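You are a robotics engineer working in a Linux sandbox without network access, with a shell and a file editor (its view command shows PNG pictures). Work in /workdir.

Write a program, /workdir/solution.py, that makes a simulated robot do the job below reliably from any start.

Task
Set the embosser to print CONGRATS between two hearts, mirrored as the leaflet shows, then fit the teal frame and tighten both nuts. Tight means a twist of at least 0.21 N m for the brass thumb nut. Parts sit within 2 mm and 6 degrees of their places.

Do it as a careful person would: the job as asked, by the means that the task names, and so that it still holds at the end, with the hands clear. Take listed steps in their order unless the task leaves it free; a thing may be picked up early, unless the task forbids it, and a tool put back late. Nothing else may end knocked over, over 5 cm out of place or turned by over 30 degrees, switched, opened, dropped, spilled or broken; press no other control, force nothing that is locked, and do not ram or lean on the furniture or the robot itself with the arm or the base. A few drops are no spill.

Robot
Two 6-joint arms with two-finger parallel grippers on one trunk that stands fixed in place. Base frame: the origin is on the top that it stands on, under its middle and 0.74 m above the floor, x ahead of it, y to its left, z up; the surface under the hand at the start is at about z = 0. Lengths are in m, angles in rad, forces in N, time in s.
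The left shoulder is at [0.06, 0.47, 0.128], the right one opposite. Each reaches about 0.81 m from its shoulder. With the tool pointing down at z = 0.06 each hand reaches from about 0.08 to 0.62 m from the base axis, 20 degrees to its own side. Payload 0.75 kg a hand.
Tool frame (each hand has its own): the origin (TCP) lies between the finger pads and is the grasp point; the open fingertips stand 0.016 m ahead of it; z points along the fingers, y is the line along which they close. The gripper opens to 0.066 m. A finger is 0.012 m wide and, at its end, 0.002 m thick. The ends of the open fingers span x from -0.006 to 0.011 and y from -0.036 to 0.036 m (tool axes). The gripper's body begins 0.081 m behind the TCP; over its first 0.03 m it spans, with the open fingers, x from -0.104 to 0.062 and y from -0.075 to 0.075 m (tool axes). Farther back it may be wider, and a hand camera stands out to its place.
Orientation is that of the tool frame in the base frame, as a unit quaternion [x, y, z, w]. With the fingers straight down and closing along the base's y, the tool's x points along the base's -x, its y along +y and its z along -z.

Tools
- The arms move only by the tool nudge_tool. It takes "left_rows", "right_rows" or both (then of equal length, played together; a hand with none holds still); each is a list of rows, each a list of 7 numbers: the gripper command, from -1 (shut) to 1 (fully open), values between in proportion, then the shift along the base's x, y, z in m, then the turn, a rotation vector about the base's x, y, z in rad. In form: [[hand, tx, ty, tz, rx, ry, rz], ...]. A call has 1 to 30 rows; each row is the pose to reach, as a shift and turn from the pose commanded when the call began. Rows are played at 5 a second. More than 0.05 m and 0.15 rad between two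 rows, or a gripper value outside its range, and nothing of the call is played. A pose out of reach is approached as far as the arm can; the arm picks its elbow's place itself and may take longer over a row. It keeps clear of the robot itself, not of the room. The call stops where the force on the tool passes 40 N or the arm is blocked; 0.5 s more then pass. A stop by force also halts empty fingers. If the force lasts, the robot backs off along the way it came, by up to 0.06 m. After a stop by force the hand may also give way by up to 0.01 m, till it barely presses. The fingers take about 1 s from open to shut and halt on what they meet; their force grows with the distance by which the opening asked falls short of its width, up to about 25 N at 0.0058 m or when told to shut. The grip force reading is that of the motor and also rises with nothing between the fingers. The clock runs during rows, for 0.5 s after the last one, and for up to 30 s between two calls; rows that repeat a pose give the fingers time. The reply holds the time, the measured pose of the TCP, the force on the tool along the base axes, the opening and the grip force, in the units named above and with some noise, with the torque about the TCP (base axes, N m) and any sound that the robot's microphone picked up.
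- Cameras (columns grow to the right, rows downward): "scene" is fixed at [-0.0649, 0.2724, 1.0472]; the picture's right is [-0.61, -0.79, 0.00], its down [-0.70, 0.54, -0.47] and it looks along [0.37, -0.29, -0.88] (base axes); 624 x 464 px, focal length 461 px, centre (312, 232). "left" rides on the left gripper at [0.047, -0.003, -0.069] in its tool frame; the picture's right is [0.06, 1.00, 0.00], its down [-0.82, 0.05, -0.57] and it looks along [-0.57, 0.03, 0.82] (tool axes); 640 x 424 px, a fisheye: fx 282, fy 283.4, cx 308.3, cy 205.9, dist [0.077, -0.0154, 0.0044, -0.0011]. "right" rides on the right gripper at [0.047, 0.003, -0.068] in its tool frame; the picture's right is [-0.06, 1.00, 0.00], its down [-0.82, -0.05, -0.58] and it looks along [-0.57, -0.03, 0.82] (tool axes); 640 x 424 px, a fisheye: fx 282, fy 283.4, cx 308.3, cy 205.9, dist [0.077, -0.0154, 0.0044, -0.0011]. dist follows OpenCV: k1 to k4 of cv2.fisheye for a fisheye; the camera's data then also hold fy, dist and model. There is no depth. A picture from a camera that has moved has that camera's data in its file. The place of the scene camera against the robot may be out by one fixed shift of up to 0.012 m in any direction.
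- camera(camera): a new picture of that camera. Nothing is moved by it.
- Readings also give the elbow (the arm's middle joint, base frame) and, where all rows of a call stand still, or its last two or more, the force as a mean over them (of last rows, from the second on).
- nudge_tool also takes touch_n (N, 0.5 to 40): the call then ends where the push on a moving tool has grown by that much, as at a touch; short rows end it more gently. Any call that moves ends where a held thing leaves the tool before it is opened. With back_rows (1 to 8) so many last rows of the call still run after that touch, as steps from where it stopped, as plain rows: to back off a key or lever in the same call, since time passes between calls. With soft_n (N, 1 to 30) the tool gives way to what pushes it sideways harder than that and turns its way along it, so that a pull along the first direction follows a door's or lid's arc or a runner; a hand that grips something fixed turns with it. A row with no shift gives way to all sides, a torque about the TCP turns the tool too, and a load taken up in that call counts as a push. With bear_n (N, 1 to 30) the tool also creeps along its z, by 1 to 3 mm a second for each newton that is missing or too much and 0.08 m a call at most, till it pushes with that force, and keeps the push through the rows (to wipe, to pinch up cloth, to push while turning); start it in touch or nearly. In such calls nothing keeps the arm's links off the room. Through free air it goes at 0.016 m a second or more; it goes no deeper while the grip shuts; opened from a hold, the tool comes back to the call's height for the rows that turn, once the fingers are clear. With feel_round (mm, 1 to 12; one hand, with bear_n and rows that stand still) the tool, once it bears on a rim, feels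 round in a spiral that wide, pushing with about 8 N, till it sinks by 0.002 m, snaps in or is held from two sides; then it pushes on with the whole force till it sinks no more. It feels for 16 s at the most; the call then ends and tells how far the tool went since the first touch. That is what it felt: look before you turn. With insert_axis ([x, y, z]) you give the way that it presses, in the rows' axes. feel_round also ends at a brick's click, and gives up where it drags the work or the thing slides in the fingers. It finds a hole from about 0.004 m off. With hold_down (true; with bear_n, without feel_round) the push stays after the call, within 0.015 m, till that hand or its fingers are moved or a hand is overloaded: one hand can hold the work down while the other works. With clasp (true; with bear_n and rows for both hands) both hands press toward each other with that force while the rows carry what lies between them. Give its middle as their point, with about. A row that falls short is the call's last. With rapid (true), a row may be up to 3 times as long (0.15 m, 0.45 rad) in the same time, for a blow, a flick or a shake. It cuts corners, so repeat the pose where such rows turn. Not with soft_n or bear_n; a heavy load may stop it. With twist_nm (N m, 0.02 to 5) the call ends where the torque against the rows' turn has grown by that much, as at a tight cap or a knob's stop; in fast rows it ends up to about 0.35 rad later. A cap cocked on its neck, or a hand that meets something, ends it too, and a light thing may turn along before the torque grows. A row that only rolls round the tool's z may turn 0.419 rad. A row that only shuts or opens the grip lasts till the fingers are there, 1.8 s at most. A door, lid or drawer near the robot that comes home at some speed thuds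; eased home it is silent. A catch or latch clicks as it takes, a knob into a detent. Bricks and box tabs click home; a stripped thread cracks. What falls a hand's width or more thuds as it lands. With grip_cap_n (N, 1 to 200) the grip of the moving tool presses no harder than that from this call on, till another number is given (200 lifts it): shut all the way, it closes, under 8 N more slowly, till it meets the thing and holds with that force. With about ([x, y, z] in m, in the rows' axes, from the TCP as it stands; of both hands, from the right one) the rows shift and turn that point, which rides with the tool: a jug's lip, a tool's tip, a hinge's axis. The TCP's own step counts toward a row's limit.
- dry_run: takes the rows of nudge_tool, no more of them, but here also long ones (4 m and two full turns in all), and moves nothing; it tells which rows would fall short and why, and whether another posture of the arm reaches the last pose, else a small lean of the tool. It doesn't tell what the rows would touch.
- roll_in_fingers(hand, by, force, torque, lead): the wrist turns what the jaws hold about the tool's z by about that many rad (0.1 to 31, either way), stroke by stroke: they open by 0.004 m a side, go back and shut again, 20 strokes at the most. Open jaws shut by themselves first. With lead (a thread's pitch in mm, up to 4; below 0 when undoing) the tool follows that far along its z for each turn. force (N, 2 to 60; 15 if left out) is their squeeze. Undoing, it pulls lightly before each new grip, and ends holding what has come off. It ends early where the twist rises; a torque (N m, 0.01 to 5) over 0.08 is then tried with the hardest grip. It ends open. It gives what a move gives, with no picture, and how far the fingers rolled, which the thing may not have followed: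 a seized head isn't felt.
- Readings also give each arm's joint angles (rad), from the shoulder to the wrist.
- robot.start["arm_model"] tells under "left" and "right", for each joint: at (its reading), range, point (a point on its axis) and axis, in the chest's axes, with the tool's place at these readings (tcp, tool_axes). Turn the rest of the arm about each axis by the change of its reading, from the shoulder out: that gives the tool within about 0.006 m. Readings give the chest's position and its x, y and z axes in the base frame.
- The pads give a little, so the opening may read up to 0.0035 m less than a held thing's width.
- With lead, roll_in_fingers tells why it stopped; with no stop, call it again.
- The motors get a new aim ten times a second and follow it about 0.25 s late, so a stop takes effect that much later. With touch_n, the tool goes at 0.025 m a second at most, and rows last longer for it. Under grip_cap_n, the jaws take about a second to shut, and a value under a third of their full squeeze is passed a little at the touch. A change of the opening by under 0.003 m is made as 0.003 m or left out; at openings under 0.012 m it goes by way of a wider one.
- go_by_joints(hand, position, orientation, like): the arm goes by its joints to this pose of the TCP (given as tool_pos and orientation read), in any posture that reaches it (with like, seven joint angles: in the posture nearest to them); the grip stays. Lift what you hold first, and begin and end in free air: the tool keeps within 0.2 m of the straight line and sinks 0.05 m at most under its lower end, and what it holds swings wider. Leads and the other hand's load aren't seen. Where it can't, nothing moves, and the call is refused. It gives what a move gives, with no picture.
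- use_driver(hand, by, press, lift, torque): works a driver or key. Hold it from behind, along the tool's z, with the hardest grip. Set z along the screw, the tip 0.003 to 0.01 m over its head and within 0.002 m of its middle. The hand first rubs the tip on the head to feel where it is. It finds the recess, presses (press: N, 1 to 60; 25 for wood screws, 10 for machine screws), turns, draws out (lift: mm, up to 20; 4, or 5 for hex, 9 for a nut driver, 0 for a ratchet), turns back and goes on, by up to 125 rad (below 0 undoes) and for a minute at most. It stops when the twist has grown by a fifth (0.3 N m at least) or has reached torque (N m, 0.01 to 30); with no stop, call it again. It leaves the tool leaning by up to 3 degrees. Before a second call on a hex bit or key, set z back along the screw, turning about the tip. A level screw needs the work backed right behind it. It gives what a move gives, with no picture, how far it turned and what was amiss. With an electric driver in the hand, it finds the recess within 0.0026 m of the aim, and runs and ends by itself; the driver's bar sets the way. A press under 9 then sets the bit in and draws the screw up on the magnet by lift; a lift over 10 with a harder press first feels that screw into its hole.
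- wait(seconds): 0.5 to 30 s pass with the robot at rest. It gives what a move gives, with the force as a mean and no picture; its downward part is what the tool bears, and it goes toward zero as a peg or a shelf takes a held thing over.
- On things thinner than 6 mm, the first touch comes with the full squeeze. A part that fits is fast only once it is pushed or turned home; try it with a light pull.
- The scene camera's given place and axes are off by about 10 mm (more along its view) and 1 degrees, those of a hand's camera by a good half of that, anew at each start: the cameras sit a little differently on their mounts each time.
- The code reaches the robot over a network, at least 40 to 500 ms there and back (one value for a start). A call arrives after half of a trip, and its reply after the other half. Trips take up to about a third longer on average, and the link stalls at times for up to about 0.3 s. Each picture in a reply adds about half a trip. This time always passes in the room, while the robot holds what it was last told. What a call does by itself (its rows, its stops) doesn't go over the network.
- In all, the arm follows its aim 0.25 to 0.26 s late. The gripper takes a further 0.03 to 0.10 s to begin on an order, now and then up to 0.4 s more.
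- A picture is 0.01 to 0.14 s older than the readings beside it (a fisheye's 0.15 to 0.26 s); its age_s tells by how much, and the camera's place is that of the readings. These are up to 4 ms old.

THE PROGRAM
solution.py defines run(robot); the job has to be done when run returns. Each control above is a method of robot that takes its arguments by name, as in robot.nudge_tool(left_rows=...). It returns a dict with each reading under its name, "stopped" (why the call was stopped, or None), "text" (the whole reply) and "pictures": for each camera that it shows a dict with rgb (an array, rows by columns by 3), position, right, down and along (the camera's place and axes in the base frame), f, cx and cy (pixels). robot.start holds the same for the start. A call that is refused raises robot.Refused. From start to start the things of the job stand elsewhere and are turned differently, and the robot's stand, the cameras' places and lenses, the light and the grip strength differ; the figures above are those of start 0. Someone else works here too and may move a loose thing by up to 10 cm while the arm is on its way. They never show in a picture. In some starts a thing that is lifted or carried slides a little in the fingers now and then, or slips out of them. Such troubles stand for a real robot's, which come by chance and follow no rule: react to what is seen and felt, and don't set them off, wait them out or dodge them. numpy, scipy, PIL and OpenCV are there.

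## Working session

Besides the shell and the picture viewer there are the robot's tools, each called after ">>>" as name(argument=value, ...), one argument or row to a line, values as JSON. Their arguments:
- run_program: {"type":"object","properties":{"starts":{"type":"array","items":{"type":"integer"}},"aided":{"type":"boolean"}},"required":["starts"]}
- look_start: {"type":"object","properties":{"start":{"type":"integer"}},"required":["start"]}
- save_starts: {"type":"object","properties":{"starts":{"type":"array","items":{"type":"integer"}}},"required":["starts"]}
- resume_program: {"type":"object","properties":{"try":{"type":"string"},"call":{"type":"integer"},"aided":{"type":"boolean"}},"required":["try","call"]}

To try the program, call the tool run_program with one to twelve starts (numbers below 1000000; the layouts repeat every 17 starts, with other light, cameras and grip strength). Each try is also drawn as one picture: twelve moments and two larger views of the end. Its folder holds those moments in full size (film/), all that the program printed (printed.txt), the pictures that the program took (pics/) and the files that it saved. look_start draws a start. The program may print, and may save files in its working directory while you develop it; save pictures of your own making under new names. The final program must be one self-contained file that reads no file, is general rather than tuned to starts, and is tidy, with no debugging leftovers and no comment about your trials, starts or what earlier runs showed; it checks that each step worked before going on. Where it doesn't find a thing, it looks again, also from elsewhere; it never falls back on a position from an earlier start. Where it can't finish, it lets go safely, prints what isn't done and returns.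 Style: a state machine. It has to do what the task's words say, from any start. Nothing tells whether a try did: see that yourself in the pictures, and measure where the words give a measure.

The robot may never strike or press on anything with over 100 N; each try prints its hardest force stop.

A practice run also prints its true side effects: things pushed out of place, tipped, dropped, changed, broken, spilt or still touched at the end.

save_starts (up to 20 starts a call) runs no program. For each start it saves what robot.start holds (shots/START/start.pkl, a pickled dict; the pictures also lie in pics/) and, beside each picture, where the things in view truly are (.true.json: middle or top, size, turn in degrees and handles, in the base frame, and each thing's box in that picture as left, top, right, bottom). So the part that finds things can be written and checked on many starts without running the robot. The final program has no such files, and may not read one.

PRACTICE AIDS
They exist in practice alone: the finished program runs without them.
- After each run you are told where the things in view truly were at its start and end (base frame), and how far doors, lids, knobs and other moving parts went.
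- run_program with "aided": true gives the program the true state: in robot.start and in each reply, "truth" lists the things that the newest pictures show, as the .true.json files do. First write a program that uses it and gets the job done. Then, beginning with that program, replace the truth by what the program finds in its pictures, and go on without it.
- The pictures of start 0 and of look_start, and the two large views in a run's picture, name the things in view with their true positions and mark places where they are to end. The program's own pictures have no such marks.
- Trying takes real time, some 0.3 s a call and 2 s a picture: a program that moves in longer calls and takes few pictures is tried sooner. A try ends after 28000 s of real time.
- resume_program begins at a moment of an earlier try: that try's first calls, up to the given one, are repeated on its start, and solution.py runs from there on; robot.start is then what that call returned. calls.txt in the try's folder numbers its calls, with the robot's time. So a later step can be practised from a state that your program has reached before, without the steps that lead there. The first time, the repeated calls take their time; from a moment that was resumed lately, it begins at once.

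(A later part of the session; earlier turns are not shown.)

View /workdir/dev/a.png

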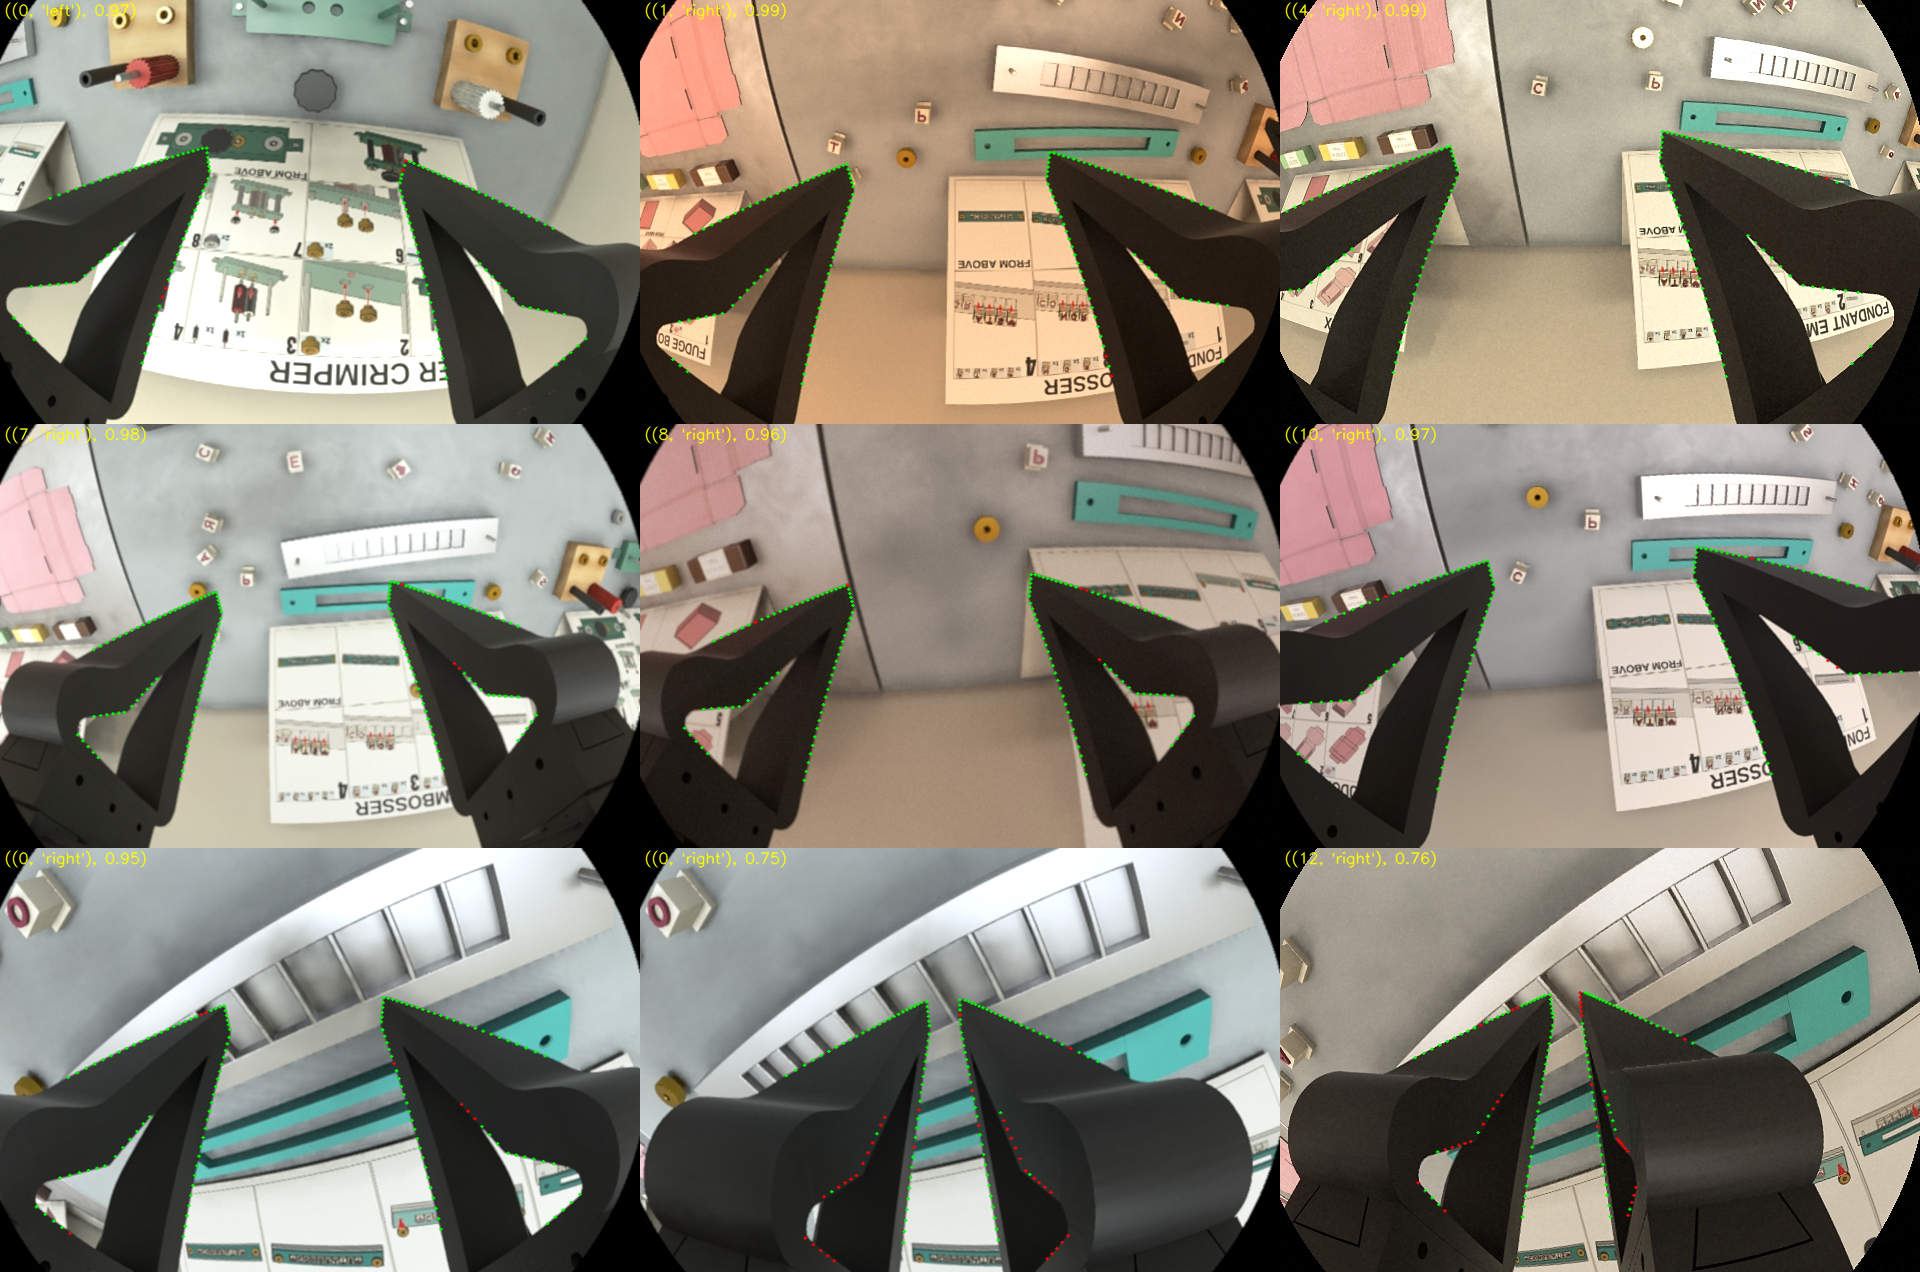

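```bash
cd /workdir; ls -la . src dev runs; cat src/a_math.py; cat src/b_edges.py
```

```text
.:
total 36
drwxr-xr-x  8 agent agent 4096 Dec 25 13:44 .
drwxr-xr-x 22 root  root  4096 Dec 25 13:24 ..
drwxr-xr-x  2 agent agent 4096 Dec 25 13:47 dev
drwxr-xr-x  2 agent agent 4096 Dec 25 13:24 pics
drwxr-xr-x  7 agent agent 4096 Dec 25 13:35 runs
drwxr-xr-x 19 agent agent 4096 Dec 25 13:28 shots
-rw-r--r--  1 agent agent 3090 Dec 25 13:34 solution.py
drwxr-xr-x  2 agent agent 4096 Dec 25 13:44 src
drwxr-xr-x  3 agent agent 4096 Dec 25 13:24 start0

dev:
total 46636
drwxr-xr-x 2 agent agent    4096 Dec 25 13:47 .
drwxr-xr-x 8 agent agent    4096 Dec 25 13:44 ..
-rw-r--r-- 1 agent agent     278 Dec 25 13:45 M12.pkl
-rw-r--r-- 1 agent agent 3405249 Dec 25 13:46 a.png
-rw-r--r-- 1 agent agent  766916 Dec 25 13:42 b.png
-rw-r--r-- 1 agent agent 1373347 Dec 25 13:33 c.png
-rw-r--r-- 1 agent agent     776 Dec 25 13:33 crop.py
-rw-r--r-- 1 agent agent    1759 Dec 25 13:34 exp_base.py
-rw-r--r-- 1 agent agent    6104 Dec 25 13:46 finger.pkl
-rw-r--r-- 1 agent agent     536 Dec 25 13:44 finger0.py
-rw-r--r-- 1 agent agent    2359 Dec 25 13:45 finger1.py
-rw-r--r-- 1 agent agent    3377 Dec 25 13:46 finger2.py
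-rw-r--r-- 1 agent agent    6210 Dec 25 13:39 fitgeo.py
-rw-r--r-- 1 agent agent 1429073 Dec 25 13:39 g0.png
-rw-r--r-- 1 agent agent 1437938 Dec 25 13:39 g1.png
-rw-r--r-- 1 agent agent 1527888 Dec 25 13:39 g10.png
-rw-r--r-- 1 agent agent 1415059 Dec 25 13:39 g11.png
-rw-r--r-- 1 agent agent 1457408 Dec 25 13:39 g12.png
-rw-r--r-- 1 agent agent 1467234 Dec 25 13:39 g13.png
-rw-r--r-- 1 agent agent 1470650 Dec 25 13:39 g14.png
-rw-r--r-- 1 agent agent 1525985 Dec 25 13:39 g15.png
-rw-r--r-- 1 agent agent 1504018 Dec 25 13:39 g16.png
-rw-r--r-- 1 agent agent 1555878 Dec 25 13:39 g17.png
-rw-r--r-- 1 agent agent 1525134 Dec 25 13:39 g18.png
-rw-r--r-- 1 agent agent 1453978 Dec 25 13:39 g19.png
-rw-r--r-- 1 agent agent 1427213 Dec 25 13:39 g2.png
-rw-r--r-- 1 agent agent 1428859 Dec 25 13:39 g20.png
-rw-r--r-- 1 agent agent 1358885 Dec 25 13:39 g21.png
-rw-r--r-- 1 agent agent 1416815 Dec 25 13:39 g22.png
-rw-r--r-- 1 agent agent 1484925 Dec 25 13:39 g23.png
-rw-r--r-- 1 agent agent 1379820 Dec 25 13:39 g3.png
-rw-r--r-- 1 agent agent 1251568 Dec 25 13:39 g4.png
-rw-r--r-- 1 agent agent 1367278 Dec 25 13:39 g5.png
-rw-r--r-- 1 agent agent 1473833 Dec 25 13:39 g6.png
-rw-r--r-- 1 agent agent 1404505 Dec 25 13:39 g7.png
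-rw-r--r-- 1 agent agent 1410764 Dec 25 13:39 g8.png
-rw-r--r-- 1 agent agent 1364998 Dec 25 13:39 g9.png
-rw-r--r-- 1 agent agent    5252 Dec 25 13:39 geo.pkl
-rw-r--r-- 1 agent agent    1504 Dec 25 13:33 geo.py
-rw-r--r-- 1 agent agent    7220 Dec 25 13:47 geo2.py
-rw-r--r-- 1 agent agent    2407 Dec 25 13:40 kin0.py
-rw-r--r-- 1 agent agent    1664 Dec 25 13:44 lib.py
-rw-r--r-- 1 agent agent     536 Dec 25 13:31 mont.py
-rw-r--r-- 1 agent agent 2576796 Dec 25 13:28 ov0.png
-rw-r--r-- 1 agent agent 2691503 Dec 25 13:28 ov1.png
-rw-r--r-- 1 agent agent    1204 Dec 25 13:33 ov1.py
-rw-r--r-- 1 agent agent 2251208 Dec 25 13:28 ov2.png
-rw-r--r-- 1 agent agent     961 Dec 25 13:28 overview.py

runs:
total 28
drwxr-xr-x 7 agent agent 4096 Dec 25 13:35 .
drwxr-xr-x 8 agent agent 4096 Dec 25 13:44 ..
drwxr-xr-x 3 agent agent 4096 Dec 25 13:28 002_start1
drwxr-xr-x 4 agent agent 4096 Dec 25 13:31 003_start0
drwxr-xr-x 4 agent agent 4096 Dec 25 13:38 004_start0
drwxr-xr-x 4 agent agent 4096 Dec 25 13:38 004_start12
drwxr-xr-x 4 agent agent 4096 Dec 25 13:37 004_start4

src:
total 24
drwxr-xr-x 2 agent agent 4096 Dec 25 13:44 .
drwxr-xr-x 8 agent agent 4096 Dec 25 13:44 ..
-rw-r--r-- 1 agent agent 1706 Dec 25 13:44 a_math.py
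-rw-r--r-- 1 agent agent 9858 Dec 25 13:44 b_edges.py
import math

import cv2
import numpy as np
from scipy.optimize import least_squares, linear_sum_assignment
from scipy.spatial.transform import Rotation

MM = 0.001
DEG = math.pi / 180
X_AXIS, Y_AXIS, UP = np.eye(3)


# ---------------------------------------------------------------- rigid motions

def rot(vector):
    return cv2.Rodrigues(np.asarray(vector, float))[0]


def rotvec(matrix):
    return Rotation.from_matrix(matrix).as_rotvec()


def pose(R=None, p=(0, 0, 0)):
    T = np.eye(4)
    if R is not None:
        T[:3, :3] = R
    T[:3, 3] = p
    return T


def shift(x=0.0, y=0.0, z=0.0):
    return pose(None, (x, y, z))


def flat(x, y, yaw, z=0.0):
    return pose(rot(UP * yaw), (x, y, z))


def yaw_of(T):
    return math.atan2(T[1, 0] - T[0, 1], T[0, 0] + T[1, 1])


def tilt_of(T):
    return math.acos(np.clip(T[2, 2], -1, 1))


def inv(T):
    return pose(T[:3, :3].T, -T[:3, :3].T @ T[:3, 3])


def apply(T, points):
    return np.asarray(points, float) @ T[:3, :3].T + T[:3, 3]


def step_to_pose(step):
    return pose(rot(step[3:]), step[:3])


def pose_to_step(T):
    return np.r_[T[:3, 3], rotvec(T[:3, :3])]


def adjoint(T):
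    """Carries a small step (shift, turn) from T's own axes into the axes that T is given in."""
    R, p = T[:3, :3], T[:3, 3]
    return np.block([[R, np.cross(p, R.T).T], [np.zeros((3, 3)), R]])


def spread(*sigmas):
    return np.diag(np.square(sigmas))


def wrap(angle):
    return (angle + math.pi) % (2 * math.pi) - math.pi


def unit(v):
    v = np.asarray(v, float)
    return v / (np.linalg.norm(v, axis=-1, keepdims=True) + 1e-12)


def orthonormal(columns):
    u, _, vt = np.linalg.svd(np.array(columns, float).T)
    return u @ vt


# ---------------------------------------------------------------- pictures and outline fitting

class Lens:
    """The fisheye of a hand camera."""

    def __init__(self, picture):
        self.f = np.array([picture["f"], picture.get("fy", picture["f"])], float)
        self.c = np.array([picture["cx"], picture["cy"]], float)
        self.k = np.array(picture["dist"], float)
        self.shape = picture["rgb"].shape[:2]
        v, u = np.mgrid[:self.shape[0], :self.shape[1]]
        self.grid = self.rays(np.stack([u, v], -1)).astype(np.float32)
        self.inside = self.grid[..., 2] > math.cos(60 * DEG)

    def _bend(self, t):
        t2 = t * t
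        return 1 + t2 * (self.k[0] + t2 * (self.k[1] + t2 * (self.k[2] + t2 * self.k[3])))

    def project(self, X):
        r = np.hypot(X[..., 0], X[..., 1]) + 1e-12
        t = np.minimum(np.arctan2(r, X[..., 2]), 1.6)
        return X[..., :2] * (t * self._bend(t) / r)[..., None] * self.f + self.c

    def rays(self, uv):
        xy = (np.asarray(uv, float) - self.c) / self.f
        bent = np.linalg.norm(xy, axis=-1) + 1e-12
        t = bent
        for _ in range(10):
            t = bent / self._bend(t)
        return np.concatenate([xy * (np.sin(t) / bent)[..., None], np.cos(t)[..., None]], -1)


class Photo:
    """A white-balanced picture with one channel for each colour that matters."""

    def __init__(self, rgb, lens):
        self.lens = lens
        img = cv2.GaussianBlur(rgb.astype(np.float32), (0, 0), 0.6)
        some = img[::4, ::4][lens.inside[::4, ::4]]
        top = some.max(1)
        grey = some[(top > 0.55 * np.percentile(top, 75)) & (top < 250)]
        chroma = np.log(grey[:, [0, 2]] + 1) - np.log(grey[:, 1:2] + 1)
        cast = np.median(chroma, 0)
        for radius in (0.15, 0.08, 0.05):
            near = np.linalg.norm(chroma - cast, axis=1) < radius
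            if near.any():
                cast = np.median(chroma[near], 0)
        level = np.median(grey[:, 1])
        balanced = img / (np.exp([cast[0], 0, cast[1]]) * level).astype(np.float32)
        red, green, blue = np.log(balanced + 0.08).transpose(2, 0, 1)
        self.clipped = img.max(2) > 249
        self.channels = {"light": np.log(balanced.mean(2) + 0.25), "red": red - green,
                         "teal": (green + blue) / 2 - red, "gold": (red + green) / 2 - blue}
        self.light = balanced.mean(2)
        self.clear = lens.inside.copy()

    def sample(self, channel, uv):
        uv = np.asarray(uv, np.float32)
        return cv2.remap(self.channels[channel], uv[..., 0], uv[..., 1], cv2.INTER_LINEAR,
                         borderMode=cv2.BORDER_REPLICATE)

    def shows(self, uv):
        h, w = self.clear.shape
        u, v = np.round(uv[..., 0]).astype(int), np.round(uv[..., 1]).astype(int)
        return (u > 1) & (u < w - 2) & (v > 1) & (v < h - 2) & self.clear[v.clip(0, h - 1), u.clip(0, w - 1)]


CHANNELS = ("light", "red", "teal", "gold")


class Outline:
    """Sample points on the edges of a part, in its own frame.

    Each has its tangent, the way along which the channel rises (zero if either way may),
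    and a face that must look at the camera. Boxes (low and high corner) hide what lies behind them.
    """

    def __init__(self, boxes=()):
        self.rows = np.zeros((0, 14))
        self.boxes = [(np.eye(4), np.array(lo, float), np.array(hi, float)) for lo, hi in boxes]

    def add(self, points, tangents, rising=(0, 0, 0), face=(0, 0, 0), channel="light", tag=0):
        rows = np.zeros((len(points), 14))
        rows[:, 0:3], rows[:, 3:6], rows[:, 6:9], rows[:, 9:12] = points, unit(tangents), rising, unit(face)
        rows[:, 12], rows[:, 13] = CHANNELS.index(channel), tag
        self.rows = np.vstack([self.rows, rows])

    def line(self, a, b, gap, *args, trim=1.2 * MM, **kwargs):
        a, b = np.array(a, float), np.array(b, float)
        length = np.linalg.norm(b - a)
        count = max(1, round((length - 2 * trim) / gap))
        along = (trim + (np.arange(count) + 0.5) / count * (length - 2 * trim)) / length
        self.add(a + along[:, None] * (b - a), b - a, *args, **kwargs)

    def circle(self, centre, radius, count, outward, **kwargs):
        angles = np.arange(count) * 2 * math.pi / count
        out = np.stack([np.cos(angles), np.sin(angles), 0 * angles], 1)
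        self.add(np.array(centre) + radius * out, np.cross(UP, out), outward * out, **kwargs)

    def joined(self, other, T=np.eye(4)):
        both = Outline()
        rows = other.rows.copy()
        rows[:, :12] = (rows[:, :12].reshape(-1, 4, 3) @ T[:3, :3].T).reshape(-1, 12)
        rows[:, :3] += T[:3, 3]
        both.rows = np.vstack([self.rows, rows])
        both.boxes = self.boxes + moved_boxes(other.boxes, T)
        return both


def moved_boxes(boxes, T):
    return [(T @ B, lo, hi) for B, lo, hi in boxes]


def hidden(points, eye, boxes, grow=0.0):
    """Which points lie behind one of the boxes, seen from the eye."""
    out = np.zeros(len(points), bool)
    for B, lo, hi in boxes:
        back = inv(B)
        start = apply(back, points)
        way = apply(back, eye) - start
        way[np.abs(way) < 1e-9] = 1e-9
        a, b = (lo - grow - start) / way, (hi + grow - start) / way
        enter, leave = np.minimum(a, b).max(1), np.maximum(a, b).min(1)
        out |= (enter < leave) & (leave > 0) & (enter < 1)
    return out


class Fit:
    """Result of an outline fit: pose in the camera, its information, and how much of the outline matched."""

    def __init__(self, T, info, rows, error):
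        self.T, self.info, self.rows, self.error = T, info, rows, error
        self.count = int(np.sum(error < 1.0))
        self.share = self.count / max(len(error), 1)

    def share_of(self, tag):
        error = self.error[self.rows[:, 13] == tag]
        return float(np.mean(error < 1.0)) if len(error) else 0.0


def edge_candidates(photo, outline, T, reach, blockers, far):
    """For each visible outline point: the edges along its normal, and how a small step moves it there."""
    rows, eye = outline.rows, inv(T)[:3, 3]
    to_eye = eye - rows[:, :3]
    uv = photo.lens.project(apply(T, rows[:, :3]))
    keep = photo.shows(uv) & (np.sum(unit(to_eye) * rows[:, 9:12], 1) >= np.where(rows[:, 9:12].any(1), 0.06, -1))
    keep &= np.linalg.norm(to_eye, axis=1) < far
    keep[keep] = ~hidden(rows[keep, :3], eye, outline.boxes, -0.15 * MM)
    keep[keep] = ~hidden(rows[keep, :3], eye, blockers, 1.2 * MM)
    rows, uv = rows[keep], uv[keep]
    if len(rows) < 6:
        return None
    points = rows[:, :3]
    flow = np.stack([(photo.lens.project(apply(T, points + 1e-5 * axis)) - uv) / 1e-5 for axis in np.eye(3)], -1)
    tangent = unit(np.einsum("nij,nj->ni", flow, rows[:, 3:6]))
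    normal = tangent[:, ::-1] * [-1, 1]
    across = np.einsum("ni,nij->nj", normal, flow)
    sign = np.sign(np.sum(across * rows[:, 6:9], 1))
    s = np.arange(-reach - 1.5, reach + 1.6, 0.5)
    slope = np.zeros((len(rows), len(s) - 4))
    for index in np.unique(rows[:, 12]):
        mine = rows[:, 12] == index
        line = uv[mine, None] + normal[mine, None] * s[:, None]
        profile = sum(photo.sample(CHANNELS[int(index)], line + side * tangent[mine, None]) for side in (-1.2, 0, 1.2))
        slope[mine] = (profile[:, 4:] + profile[:, 3:-1] - profile[:, 1:-3] - profile[:, :-4]) / 9
    slope = np.where(sign[:, None] == 0, np.abs(slope), slope * sign[:, None])
    before, here, after = slope[:, :-2], slope[:, 1:-1], slope[:, 2:]
    peaks = np.where((here > before) & (here >= after) & (here > 0.008), here, 0)
    place = s[3:-3] + 0.25 * (before - after) / np.minimum(before - 2 * here + after, -1e-9)
    best = np.argsort(-peaks, 1)[:, :4]
    peaks, place = np.take_along_axis(peaks, best, 1), np.take_along_axis(place, best, 1)
    weight = peaks / (peaks + 0.02) * np.sqrt(peaks / (peaks[:, :1] + 1e-9))
    return rows, np.hstack([across, np.cross(points, across)]), np.where(peaks > 0, place, 1e3), weight


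def fit_outline(photo, outline, T, cov, blockers=(), far=0.6, starts=60):
    """Finds a part near the pose T (in the camera), which is uncertain by cov (in the part's axes)."""
    prior = np.linalg.inv(cov)
    rng = np.random.default_rng(0)
    total = np.zeros(6)
    found = edge_candidates(photo, outline, T, 1, blockers, far)
    if found is None:
        return None
    wide = float(np.clip(2.5 * np.sqrt(np.percentile(np.einsum("ni,ij,nj->n", found[1], cov, found[1]), 80)), 3, 40))
    for reach, tries, widths in ((wide, starts, np.geomspace(max(wide / 4, 1.5), 1.0, 9)),
                                 (max(3.0, wide / 4), 1, (1.5, 1.0, 1.0, 0.7)), (2.5, 1, (0.7, 0.6, 0.5, 0.5))):
        found = edge_candidates(photo, outline, T @ step_to_pose(total), round(reach), blockers, far)
        if found is None:
            return None
        rows, J, place, weight = found
        outer = (J[:, :, None] * J[:, None, :]).reshape(len(J), 36)
        steps = rng.standard_normal((tries, 6)) @ np.linalg.cholesky(cov).T
        steps[0] = 0
        for width in widths:
            miss = place - (steps @ J.T)[..., None]
            pull = weight / (1 + (miss / width) ** 2) ** 2
            trust = pull / (pull.sum(2, keepdims=True) + 0.1) / (2 * width ** 2)
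            info = (trust.sum(2) @ outer).reshape(-1, 6, 6)
            force = (trust * miss).sum(2) @ J - (steps + total) @ prior
            steps = steps + np.linalg.solve(info + prior, force[..., None])[..., 0]
        miss = place - (steps @ J.T)[..., None]
        score = (weight / (1 + miss ** 2)).max(2).sum(1)
        best = int(np.argmax(score - 0.5 * np.einsum("mi,ij,mj->m", steps + total, prior, steps + total)))
        total = pose_to_step(step_to_pose(total) @ step_to_pose(steps[best]))
    return Fit(T @ step_to_pose(total), info[best], rows, np.abs(miss[best]).min(1))
```

```bash
cd /workdir; cat dev/lib.py; cat dev/geo2.py; cat dev/exp_base.py; cat solution.py | tail -80
```

```text
import glob,os,json,pickle,sys
exec(''.join(open(f).read() for f in sorted(glob.glob('/workdir/src/*.py'))))
np.set_printoptions(precision=3,suppress=True,linewidth=190)
_L={}
def lens_of(p):
    k=(p['f'],p['cx'],p['cy'])
    if k not in _L: _L[k]=Lens(p)
    return _L[k]
def camT(p): return pose(orthonormal([p['right'],p['down'],p['along']]),p['position'])
def toolT(r,h): return pose(Rotation.from_quat(r[h+'_orientation']).as_matrix(),r[h+'_tool_pos'])
def loadpic(f):
    d=json.load(open(f[:-4]+'.json')); d['rgb']=cv2.imread(f)[:,:,::-1].copy(); return d
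def big(rgb,sc): return cv2.resize(np.ascontiguousarray(rgb[:,:,::-1]),None,fx=sc,fy=sc,interpolation=cv2.INTER_CUBIC)
def dots(im,uv,col,sc,r=1):
    for u in np.atleast_2d(uv):
        if np.all(np.abs(u)<5000): cv2.circle(im,tuple(np.round(((u+.5)*sc-.5)*16).astype(int).tolist()),r*16,col,-1,cv2.LINE_AA,4)
def drawfit(im,lens,fit,sc):
    if fit is None: return
    uv=lens.project(apply(fit.T,fit.rows[:,:3])); dots(im,uv[fit.error<1],(0,255,0),sc); dots(im,uv[fit.error>=1],(0,0,255),sc)
def sheet(ims,cols,name):
    ims=list(ims); H=max(i.shape[0] for i in ims); W=max(i.shape[1] for i in ims)
    ims=[np.pad(i,((0,H-i.shape[0]),(0,W-i.shape[1]),(0,0))) for i in ims]
    while len(ims)%cols: ims.append(np.zeros_like(ims[0]))
    cv2.imwrite(name,np.vstack([np.hstack(ims[k:k+cols]) for k in range(0,len(ims),cols)]))
def label(im,t,y=15,col=(0,255,255)): cv2.putText(im,str(t),(4,y),0,.5,col,1,cv2.LINE_AA); return im
def nominal_mount(h):
    return pose(Rotation.from_euler('xyz',[-35.08,0,86.55 if h=='left' else 93.45],True).as_matrix(),[.0471,-.0026 if h=='left' else .0026,-.0684])
exec(open('dev/lib.py').read())
from scipy.linalg import block_diag
class Chain:
    def __init__(s,m):
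        J=[0,1,3,4,5,6]; s.at=np.array(m['at'])[J]; s.P=np.array(m['point'])[J]+[0,0,.128]; s.A=unit(np.array(m['axis'])[J])
        s.T=pose(orthonormal(m['tool_axes']),np.array(m['tcp'])+[0,0,.128])
    def fk(s,q):
        T=np.eye(4); ax=[];pt=[]
        for a,p,d in zip(s.A,s.P,q-s.at):
            ax.append(T[:3,:3]@a); pt.append(apply(T,p)); r=rot(a*d); T=T@pose(r,p-r@p)
        T=T@s.T; ax=np.array(ax); pt=np.array(pt); s.ax,s.pt=ax,pt
        return T,np.vstack([np.cross(ax,T[:3,3]-pt).T,ax.T])
    def ik(s,T,q):
        q=np.array(q,float)
        for _ in range(20):
            A,J=s.fk(q); e=np.r_[T[:3,3]-A[:3,3],rotvec(T[:3,:3]@A[:3,:3].T)]; q+=np.linalg.solve(J.T@J+1e-8*np.eye(6),J.T@e)
            if abs(e).max()<1e-7: break
        return q
G=dict(H=20.,pitch=21.,pw=19.6,pl=29.,pd=5.,ox=0.,oy=0.,W=56.,sx=143.,sr=3.,sh=42.,wl=211.,ww=21.,FW=44.,FL=320.,FH=10.,hx=143.,hr=3.6)
def rail(G):
    g={k:v*MM for k,v in G.items()}; H,W=g['H'],g['W']/2; o=Outline()
    for s in(-1,1):
        o.line((-.162,s*W,H),(.162,s*W,H),4*MM,(0,-s,1),UP,tag=0); o.line((s*.162,-W,H),(s*.162,W,H),4*MM,(-s,0,1),UP,tag=0)
        for k in range(10):
            x=g['ox']+(k-4.5)*g['pitch']; w=g['pw']/2; l=g['pl']/2; y=g['oy']
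            for t in np.linspace(-.75,.75,4): o.add([(x+t*w,y+s*l,H)],X_AXIS,(0,s,0),(0,-s,0),tag=1)
            for t in np.linspace(-.8,.8,6): o.add([(x+s*w,y+t*l,H)],Y_AXIS,(s,0,0),(0,0,1),tag=2)
            for t in np.linspace(-.5,.5,2): o.add([(x+t*w,y+s*l,H-g['pd'])],X_AXIS,(0,-s,0),(0,-s,-.3),tag=3); o.add([(x+s*w,y+t*l,H-g['pd'])],Y_AXIS,(-s,0,0),(-s,0,-.3),tag=3)
        o.circle((s*g['sx'],0,g['sh']),g['sr']*.75,10,-1,tag=4)
        for z in np.linspace(H+.003,H+.015,4):
            for t in(-1,1): o.add([(s*g['sx'],t*g['sr'],z)],UP,(0,t,0),(-s,0,-1.*0),tag=5)
    return o
def frame(G):
    g={k:v*MM for k,v in G.items()}; o=Outline(); L,w,h=g['FL']/2,g['FW']/2,g['FH']; a,b=g['wl']/2,g['ww']/2
    def ln(p,q,n,*ar,**k):
        p,q=np.array(p),np.array(q); o.add(p+np.linspace(.05,.95,n)[:,None]*(q-p),q-p,*ar,**k)
    for s in(-1,1):
        for (p,q,n,out) in[((-L,s*w),(L,s*w),50,(0,s,0)),((s*L,-w),(s*L,w),10,(s,0,0)),((-a,s*b),(a,s*b),40,(0,-s,0)),((s*a,-b),(s*a,b),6,(-s,0,0))]:
            out=np.array(out,float)
            ln((*p,h),(*q,h),n,-out,-out,'teal',tag=0); ln((*p,h),(*q,h),n,UP,out-.15*UP,'light',tag=1); ln((*p,0),(*q,0),n//2,UP,out-.15*UP,'teal',tag=2)
        o.circle((s*g['hx'],0,h),g['hr'],12,1,tag=3)
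    return o
XF,TF=pickle.load(open('dev/finger.pkl','rb'))
def finger_mask(lens,M,w):
    m=np.zeros(lens.shape,np.uint8)
    for s in(-1,1):
        for poly in ([(-.5,16,0),(10,16,2),(19,-29,22),(-21,-42,6)],[(19,-29,22),(28,-50,35),(28,-50,8),(21,-37,6),(-21,-42,6),(-23,-58,7),(25,-65,9)]):
            P=np.array([(x*MM,s*(w/2+y*MM),z*MM) for x,z,y in poly]); P=np.vstack([np.linspace(a,b,8) for a in P for b in P])
            cv2.fillConvexPoly(m,cv2.convexHull(lens.project(apply(inv(M),P)).astype(np.int32)),1)
    return cv2.dilate(m,np.ones((9,9)))>0
def views(run,s):
    L=pickle.load(open(f'runs/{run}/log.pkl','rb')); s0=L[0]['r']; V=[]; tr={t['name']:t for t in s0['truth']}
    ch={h:Chain(s0['arm_model'][h]) for h in('left','right')}
    for e in L:
        if e['kind']!='pic': continue
        h=e['h']; p=e['r']['pictures'][h]; lens=lens_of(p); ph=Photo(p['rgb'],lens); M=inv(TF[(s,h)]); ph.clear&=~finger_mask(lens,M,e['last'][h+'_opening'])
        tool=toolT(e['last'],h); tool[:3,:3]=camT(p)[:3,:3]@nominal_mount(h)[:3,:3].T
        q=ch[h].ik(tool,np.array(e['last'][h+'_joint angles'])[[0,1,3,4,5,6]])
        ph.grid=None; del ph.channels['red'],ph.channels['gold']
        V.append(dict(s=s,h=h,ph=ph,rgb=p['rgb'],M=M,q=q,tool=tool,ch=ch[h],last=e['last'],cam=camT(p)))
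    return V,[flat(*tr[n]['centre'][:2],tr[n]['yaw']*DEG) for n in('embosser rail','clamp frame')]
if __name__=='__main__':
    V=[];O={}
    for s in(0,4,12):
        v,o=views(f'004_start{s}',s); V+=v; O[s]=o
    def model(G,s): return rail(G).joined(frame(G),inv(O[s][0])@O[s][1])
    # first pass: wide search, then refit from the per-arm joint-offset model
    for v in V: v['pred']=v['tool']
    for rnd in range(3):
        for v in V:
            T=inv(v['pred']@v['M'])@O[v['s']][0]; A=adjoint(inv(O[v['s']][0])@v['pred']); k=[1,.5,.3][rnd]
            v['fit']=fit_outline(v['ph'],model(G,v['s']),T,A@spread(*[.005*k]*3,*[.04*k]*3)@A.T,far=.3,starts=[400,150,60][rnd])
            v['true']=O[v['s']][0]@inv(v['fit'].T)@inv(v['M']) if v['fit'] else None
        for s in O:
          for h in('left','right'):
            W=[v for v in V if v['s']==s and v['h']==h]; good=[v for v in W if v['fit'] and v['fit'].share>.5 and v['fit'].count>80]
            def f(x): return np.r_[np.concatenate([pose_to_step(inv(v['ch'].fk(v['q']+x)[0])@v['true'])/[.002,.002,.002,.01,.01,.01] for v in good]),x/.04]
            r=least_squares(f,np.zeros(6),loss='cauchy'); print(rnd,s,h,len(good),len(W),r.x/DEG,np.median(abs(r.fun)),np.round(np.median([v['fit'].share for v in good]),2))
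            for v in W: v['pred']=v['ch'].fk(v['q']+r.x)[0]
    keys=list(G)
    for it,reach in enumerate([3,2,2,2]):
        good=[v for v in V if v['fit'] and v['fit'].share>.45 and v['fit'].count>80]; n=len(keys); Hs=np.zeros((n+9,n+9)); gs=np.zeros(n+9); st=[]
        mods={s:model(G,s) for s in O}; dP={s:np.stack([(model({**G,k:G[k]+.01},s).rows[:,:3]-mods[s].rows[:,:3])/.01 for k in keys],-1) for s in O}; nr=len(rail(G).rows)
        for v in good:
            s=v['s']; o=mods[s]; o.rows[:,13]=np.arange(len(o.rows)); rows,J,place,wt=edge_candidates(v['ph'],o,v['fit'].T,reach,(),.22)
            i=rows[:,13].astype(int); j=np.abs(place).argmin(1); b=place[np.arange(len(j)),j]; w=wt[np.arange(len(j)),j]/(1+(b/.7)**2)**2
            Jg=np.zeros((len(b),n+9)); Jg[:,:n]=np.einsum('ni,nij->nj',J[:,:3],dP[s][i]); k=n+3*list(O).index(s); Jg[:,k:k+3]=J[:,[0,1,5]]*(i>=nr)[:,None]*MM
            Htt=J.T@(J*w[:,None])+np.eye(6)*10; Htg=J.T@(Jg*w[:,None]); gt=J.T@(w*b)
            Hs+=Jg.T@(Jg*w[:,None])-Htg.T@np.linalg.solve(Htt,Htg); gs+=Jg.T@(w*b)-Htg.T@np.linalg.solve(Htt,gt)
        x=np.linalg.solve(Hs+np.eye(n+9)*.5,gs)*1.3; G={k:G[k]+x[i] for i,k in enumerate(keys)}
        for i,s in enumerate(O): d=x[n+3*i:][:3]*MM; O[s][1]=O[s][0]@flat(*d)@inv(O[s][0])@O[s][1]
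        print({k:round(float(a),2) for k,a in G.items()})
        mods={s:model(G,s) for s in O}
        for v in V:
            if v['fit']:
                A=adjoint(inv(v['fit'].T)@inv(v['M'])); v['fit']=fit_outline(v['ph'],mods[v['s']],v['fit'].T,A@spread(*[.001]*3,*[.008]*3)@A.T,far=.3,starts=20); v['true']=O[v['s']][0]@inv(v['fit'].T)@inv(v['M'])
    ims=[]
    for i in[0,2,5,7,8,13,15,16,36,44,49,92]:
        v=V[i]; im=big(v['rgb'],1); drawfit(im,v['ph'].lens,v['fit'],1); ims.append(label(im,(i,round(v['fit'].share,2))))
    sheet(ims,3,'dev/a.png')
    pickle.dump((G,O,[{k:(a if k!='fit' else a and dict(T=a.T,info=a.info,share=a.share,count=a.count)) for k,a in v.items() if k not in('ph','rgb','ch')} for v in V]),open('dev/geo2.pkl','wb'))
import numpy as np, os, time, pickle, sys
from scipy.spatial.transform import Rotation as Ro
DOWN=np.array([[-1,0,0],[0,1,0],[0,0,-1.]])
def R(yaw=0,pitch=0,roll=0): return Ro.from_euler('z',yaw,degrees=True).as_matrix()@Ro.from_euler('y',-pitch,degrees=True).as_matrix()@Ro.from_euler('x',roll,degrees=True).as_matrix()@DOWN
class X:
    def __init__(s,robot):
        s.robot=robot; st=robot.start; s.last=st
        s.cmd={h:(np.array(st[h+'_tool_pos']),Ro.from_quat(st[h+'_orientation']).as_matrix()) for h in('left','right')}
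        s.log=[dict(kind='start',r=st)]; s.g={'left':1.,'right':1.}
        s.truth={t['name']:t for t in st.get('truth',[])}
    def move(s,h,p=None,R=None,g=None,hold=2,step=0.03,quiet=False,**k):
        p0,R0=s.cmd[h]
        if p is None: p=p0
        if R is None: R=R0
        if g is None: g=s.g[h]
        s.g[h]=g
        dp=np.array(p)-p0; rv=Ro.from_matrix(R@R0.T).as_rotvec()
        n=int(max(np.linalg.norm(dp)/step,np.linalg.norm(rv)/0.13))+1
        rows=[[g,*(dp*(i+1)/n),*(rv*(i+1)/n)] for i in range(n)]
        rows=[[float(x) for x in r] for r in rows+rows[-1:]*hold]
        r=s.robot.nudge_tool(**{h+'_rows':rows},**k); s.last=r
        s.cmd[h]=(np.array(p,float),R)
        s.log.append(dict(kind='move',h=h,p=np.array(p,float),R=R,r=r,g=g))
        if not quiet: print('move',h,np.round(p,4),'err mm',np.round((r[h+'_tool_pos']-np.array(p))*1000,1),np.round(np.degrees(Ro.from_matrix(Ro.from_quat(r[h+'_orientation']).as_matrix()@R.T).as_rotvec()),2),r['stopped'],r[h+'_wrist_force'],r[h+'_opening'],r['clock'])
        return r
    def pic(s,h):
        r=s.robot.camera(camera=h); s.log.append(dict(kind='pic',h=h,r=r,last=s.last)); return r
    def save(s): pickle.dump(s.log,open('log.pkl','wb'))
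import numpy as np, os, time, pickle, sys
from scipy.spatial.transform import Rotation as Ro
DOWN=np.array([[-1,0,0],[0,1,0],[0,0,-1.]])
def R(yaw=0,pitch=0,roll=0): return Ro.from_euler('z',yaw,degrees=True).as_matrix()@Ro.from_euler('y',-pitch,degrees=True).as_matrix()@Ro.from_euler('x',roll,degrees=True).as_matrix()@DOWN
class X:
    def __init__(s,robot):
        s.robot=robot; st=robot.start; s.last=st
        s.cmd={h:(np.array(st[h+'_tool_pos']),Ro.from_quat(st[h+'_orientation']).as_matrix()) for h in('left','right')}
        s.log=[dict(kind='start',r=st)]; s.g={'left':1.,'right':1.}
        s.truth={t['name']:t for t in st.get('truth',[])}
    def move(s,h,p=None,R=None,g=None,hold=2,step=0.03,quiet=False,**k):
        p0,R0=s.cmd[h]
        if p is None: p=p0
        if R is None: R=R0
        if g is None: g=s.g[h]
        s.g[h]=g
        dp=np.array(p)-p0; rv=Ro.from_matrix(R@R0.T).as_rotvec()
        n=int(max(np.linalg.norm(dp)/step,np.linalg.norm(rv)/0.13))+1
        rows=[[g,*(dp*(i+1)/n),*(rv*(i+1)/n)] for i in range(n)]
        rows=[[float(x) for x in r] for r in rows+rows[-1:]*hold]
        r=s.robot.nudge_tool(**{h+'_rows':rows},**k); s.last=r
        s.cmd[h]=(np.array(p,float),R)
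        s.log.append(dict(kind='move',h=h,p=np.array(p,float),R=R,r=r,g=g))
        if not quiet: print('move',h,np.round(p,4),'err mm',np.round((r[h+'_tool_pos']-np.array(p))*1000,1),np.round(np.degrees(Ro.from_matrix(Ro.from_quat(r[h+'_orientation']).as_matrix()@R.T).as_rotvec()),2),r['stopped'],r[h+'_wrist_force'],r[h+'_opening'],r['clock'])
        return r
    def pic(s,h):
        r=s.robot.camera(camera=h); s.log.append(dict(kind='pic',h=h,r=r,last=s.last)); return r
    def save(s): pickle.dump(s.log,open('log.pkl','wb'))
def run(robot):
    x=X(robot); c=np.array(x.truth['embosser rail']['centre']); c[2]=0
    try:
        h='right'
        x.move('left',[0.28,0.33,0.25],R(0))
        for yaw,d in [(0,(0,0,.2)),(0,(-.08,-.1,.14)),(0,(0,0,.09)),(0,(0,-.13,.075)),(-45,(0,-.08,.08)),(-90,(0,-.09,.06)),(-90,(0,-.09,.1)),(-90,(0,0,.06)),(-90,(0,0.09,.06)),(-135,(0,0,.1)),(-180,(0,0,.1)),(-90,(-.05,-.05,.12)),(0,(0,0.05,.09)),(45,(0,0,.1)),(90,(0,0.05,.07)),(90,(0,-.1,.07)),(90,(0,-.18,.07)),(0,(-.12,-.12,.06)),(0,(-.12,0.05,.06))]:
            x.move(h,c+d,R(yaw)); x.pic(h)
        x.move(h,c+(0,0,.07),R(-90))
        for g in (0.5,0.,-0.45,-0.7):
            x.move(h,g=g); x.pic(h)
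        x.move(h,g=0.3)
        for ax in range(3):
            for k in [1,2,3,4,5,6,5,4,3,2,1,0,-1,-2,-3,-4,-5,-6,-4,-2,0]:
                x.move(h,c+(0,0,.07)+np.eye(3)[ax]*k*0.0015,hold=0)
                if k in(6,-6,0): x.pic(h)
        for i in range(3):
            r=robot.wait(seconds=2.0); print('wait',r[h+'_tool_pos'])
        x.move(h,[0.3,-0.4,.2],R(0),g=1)
        h='left'
        x.move(h,[0.28,0.15,0.2],R(0)); x.pic(h)
        for yaw,d in [(0,(-.05,.2,.12)),(0,(0,.16,.08)),(-45,(0,.16,.08)),(-90,(0,.16,.08)),(-135,(-.02,.17,.08)),(-45,(-.08,.2,.06)),(45,(-.02,.17,.08))]:
            x.move(h,c+d,R(yaw)); x.pic(h)
    finally: x.save()
```

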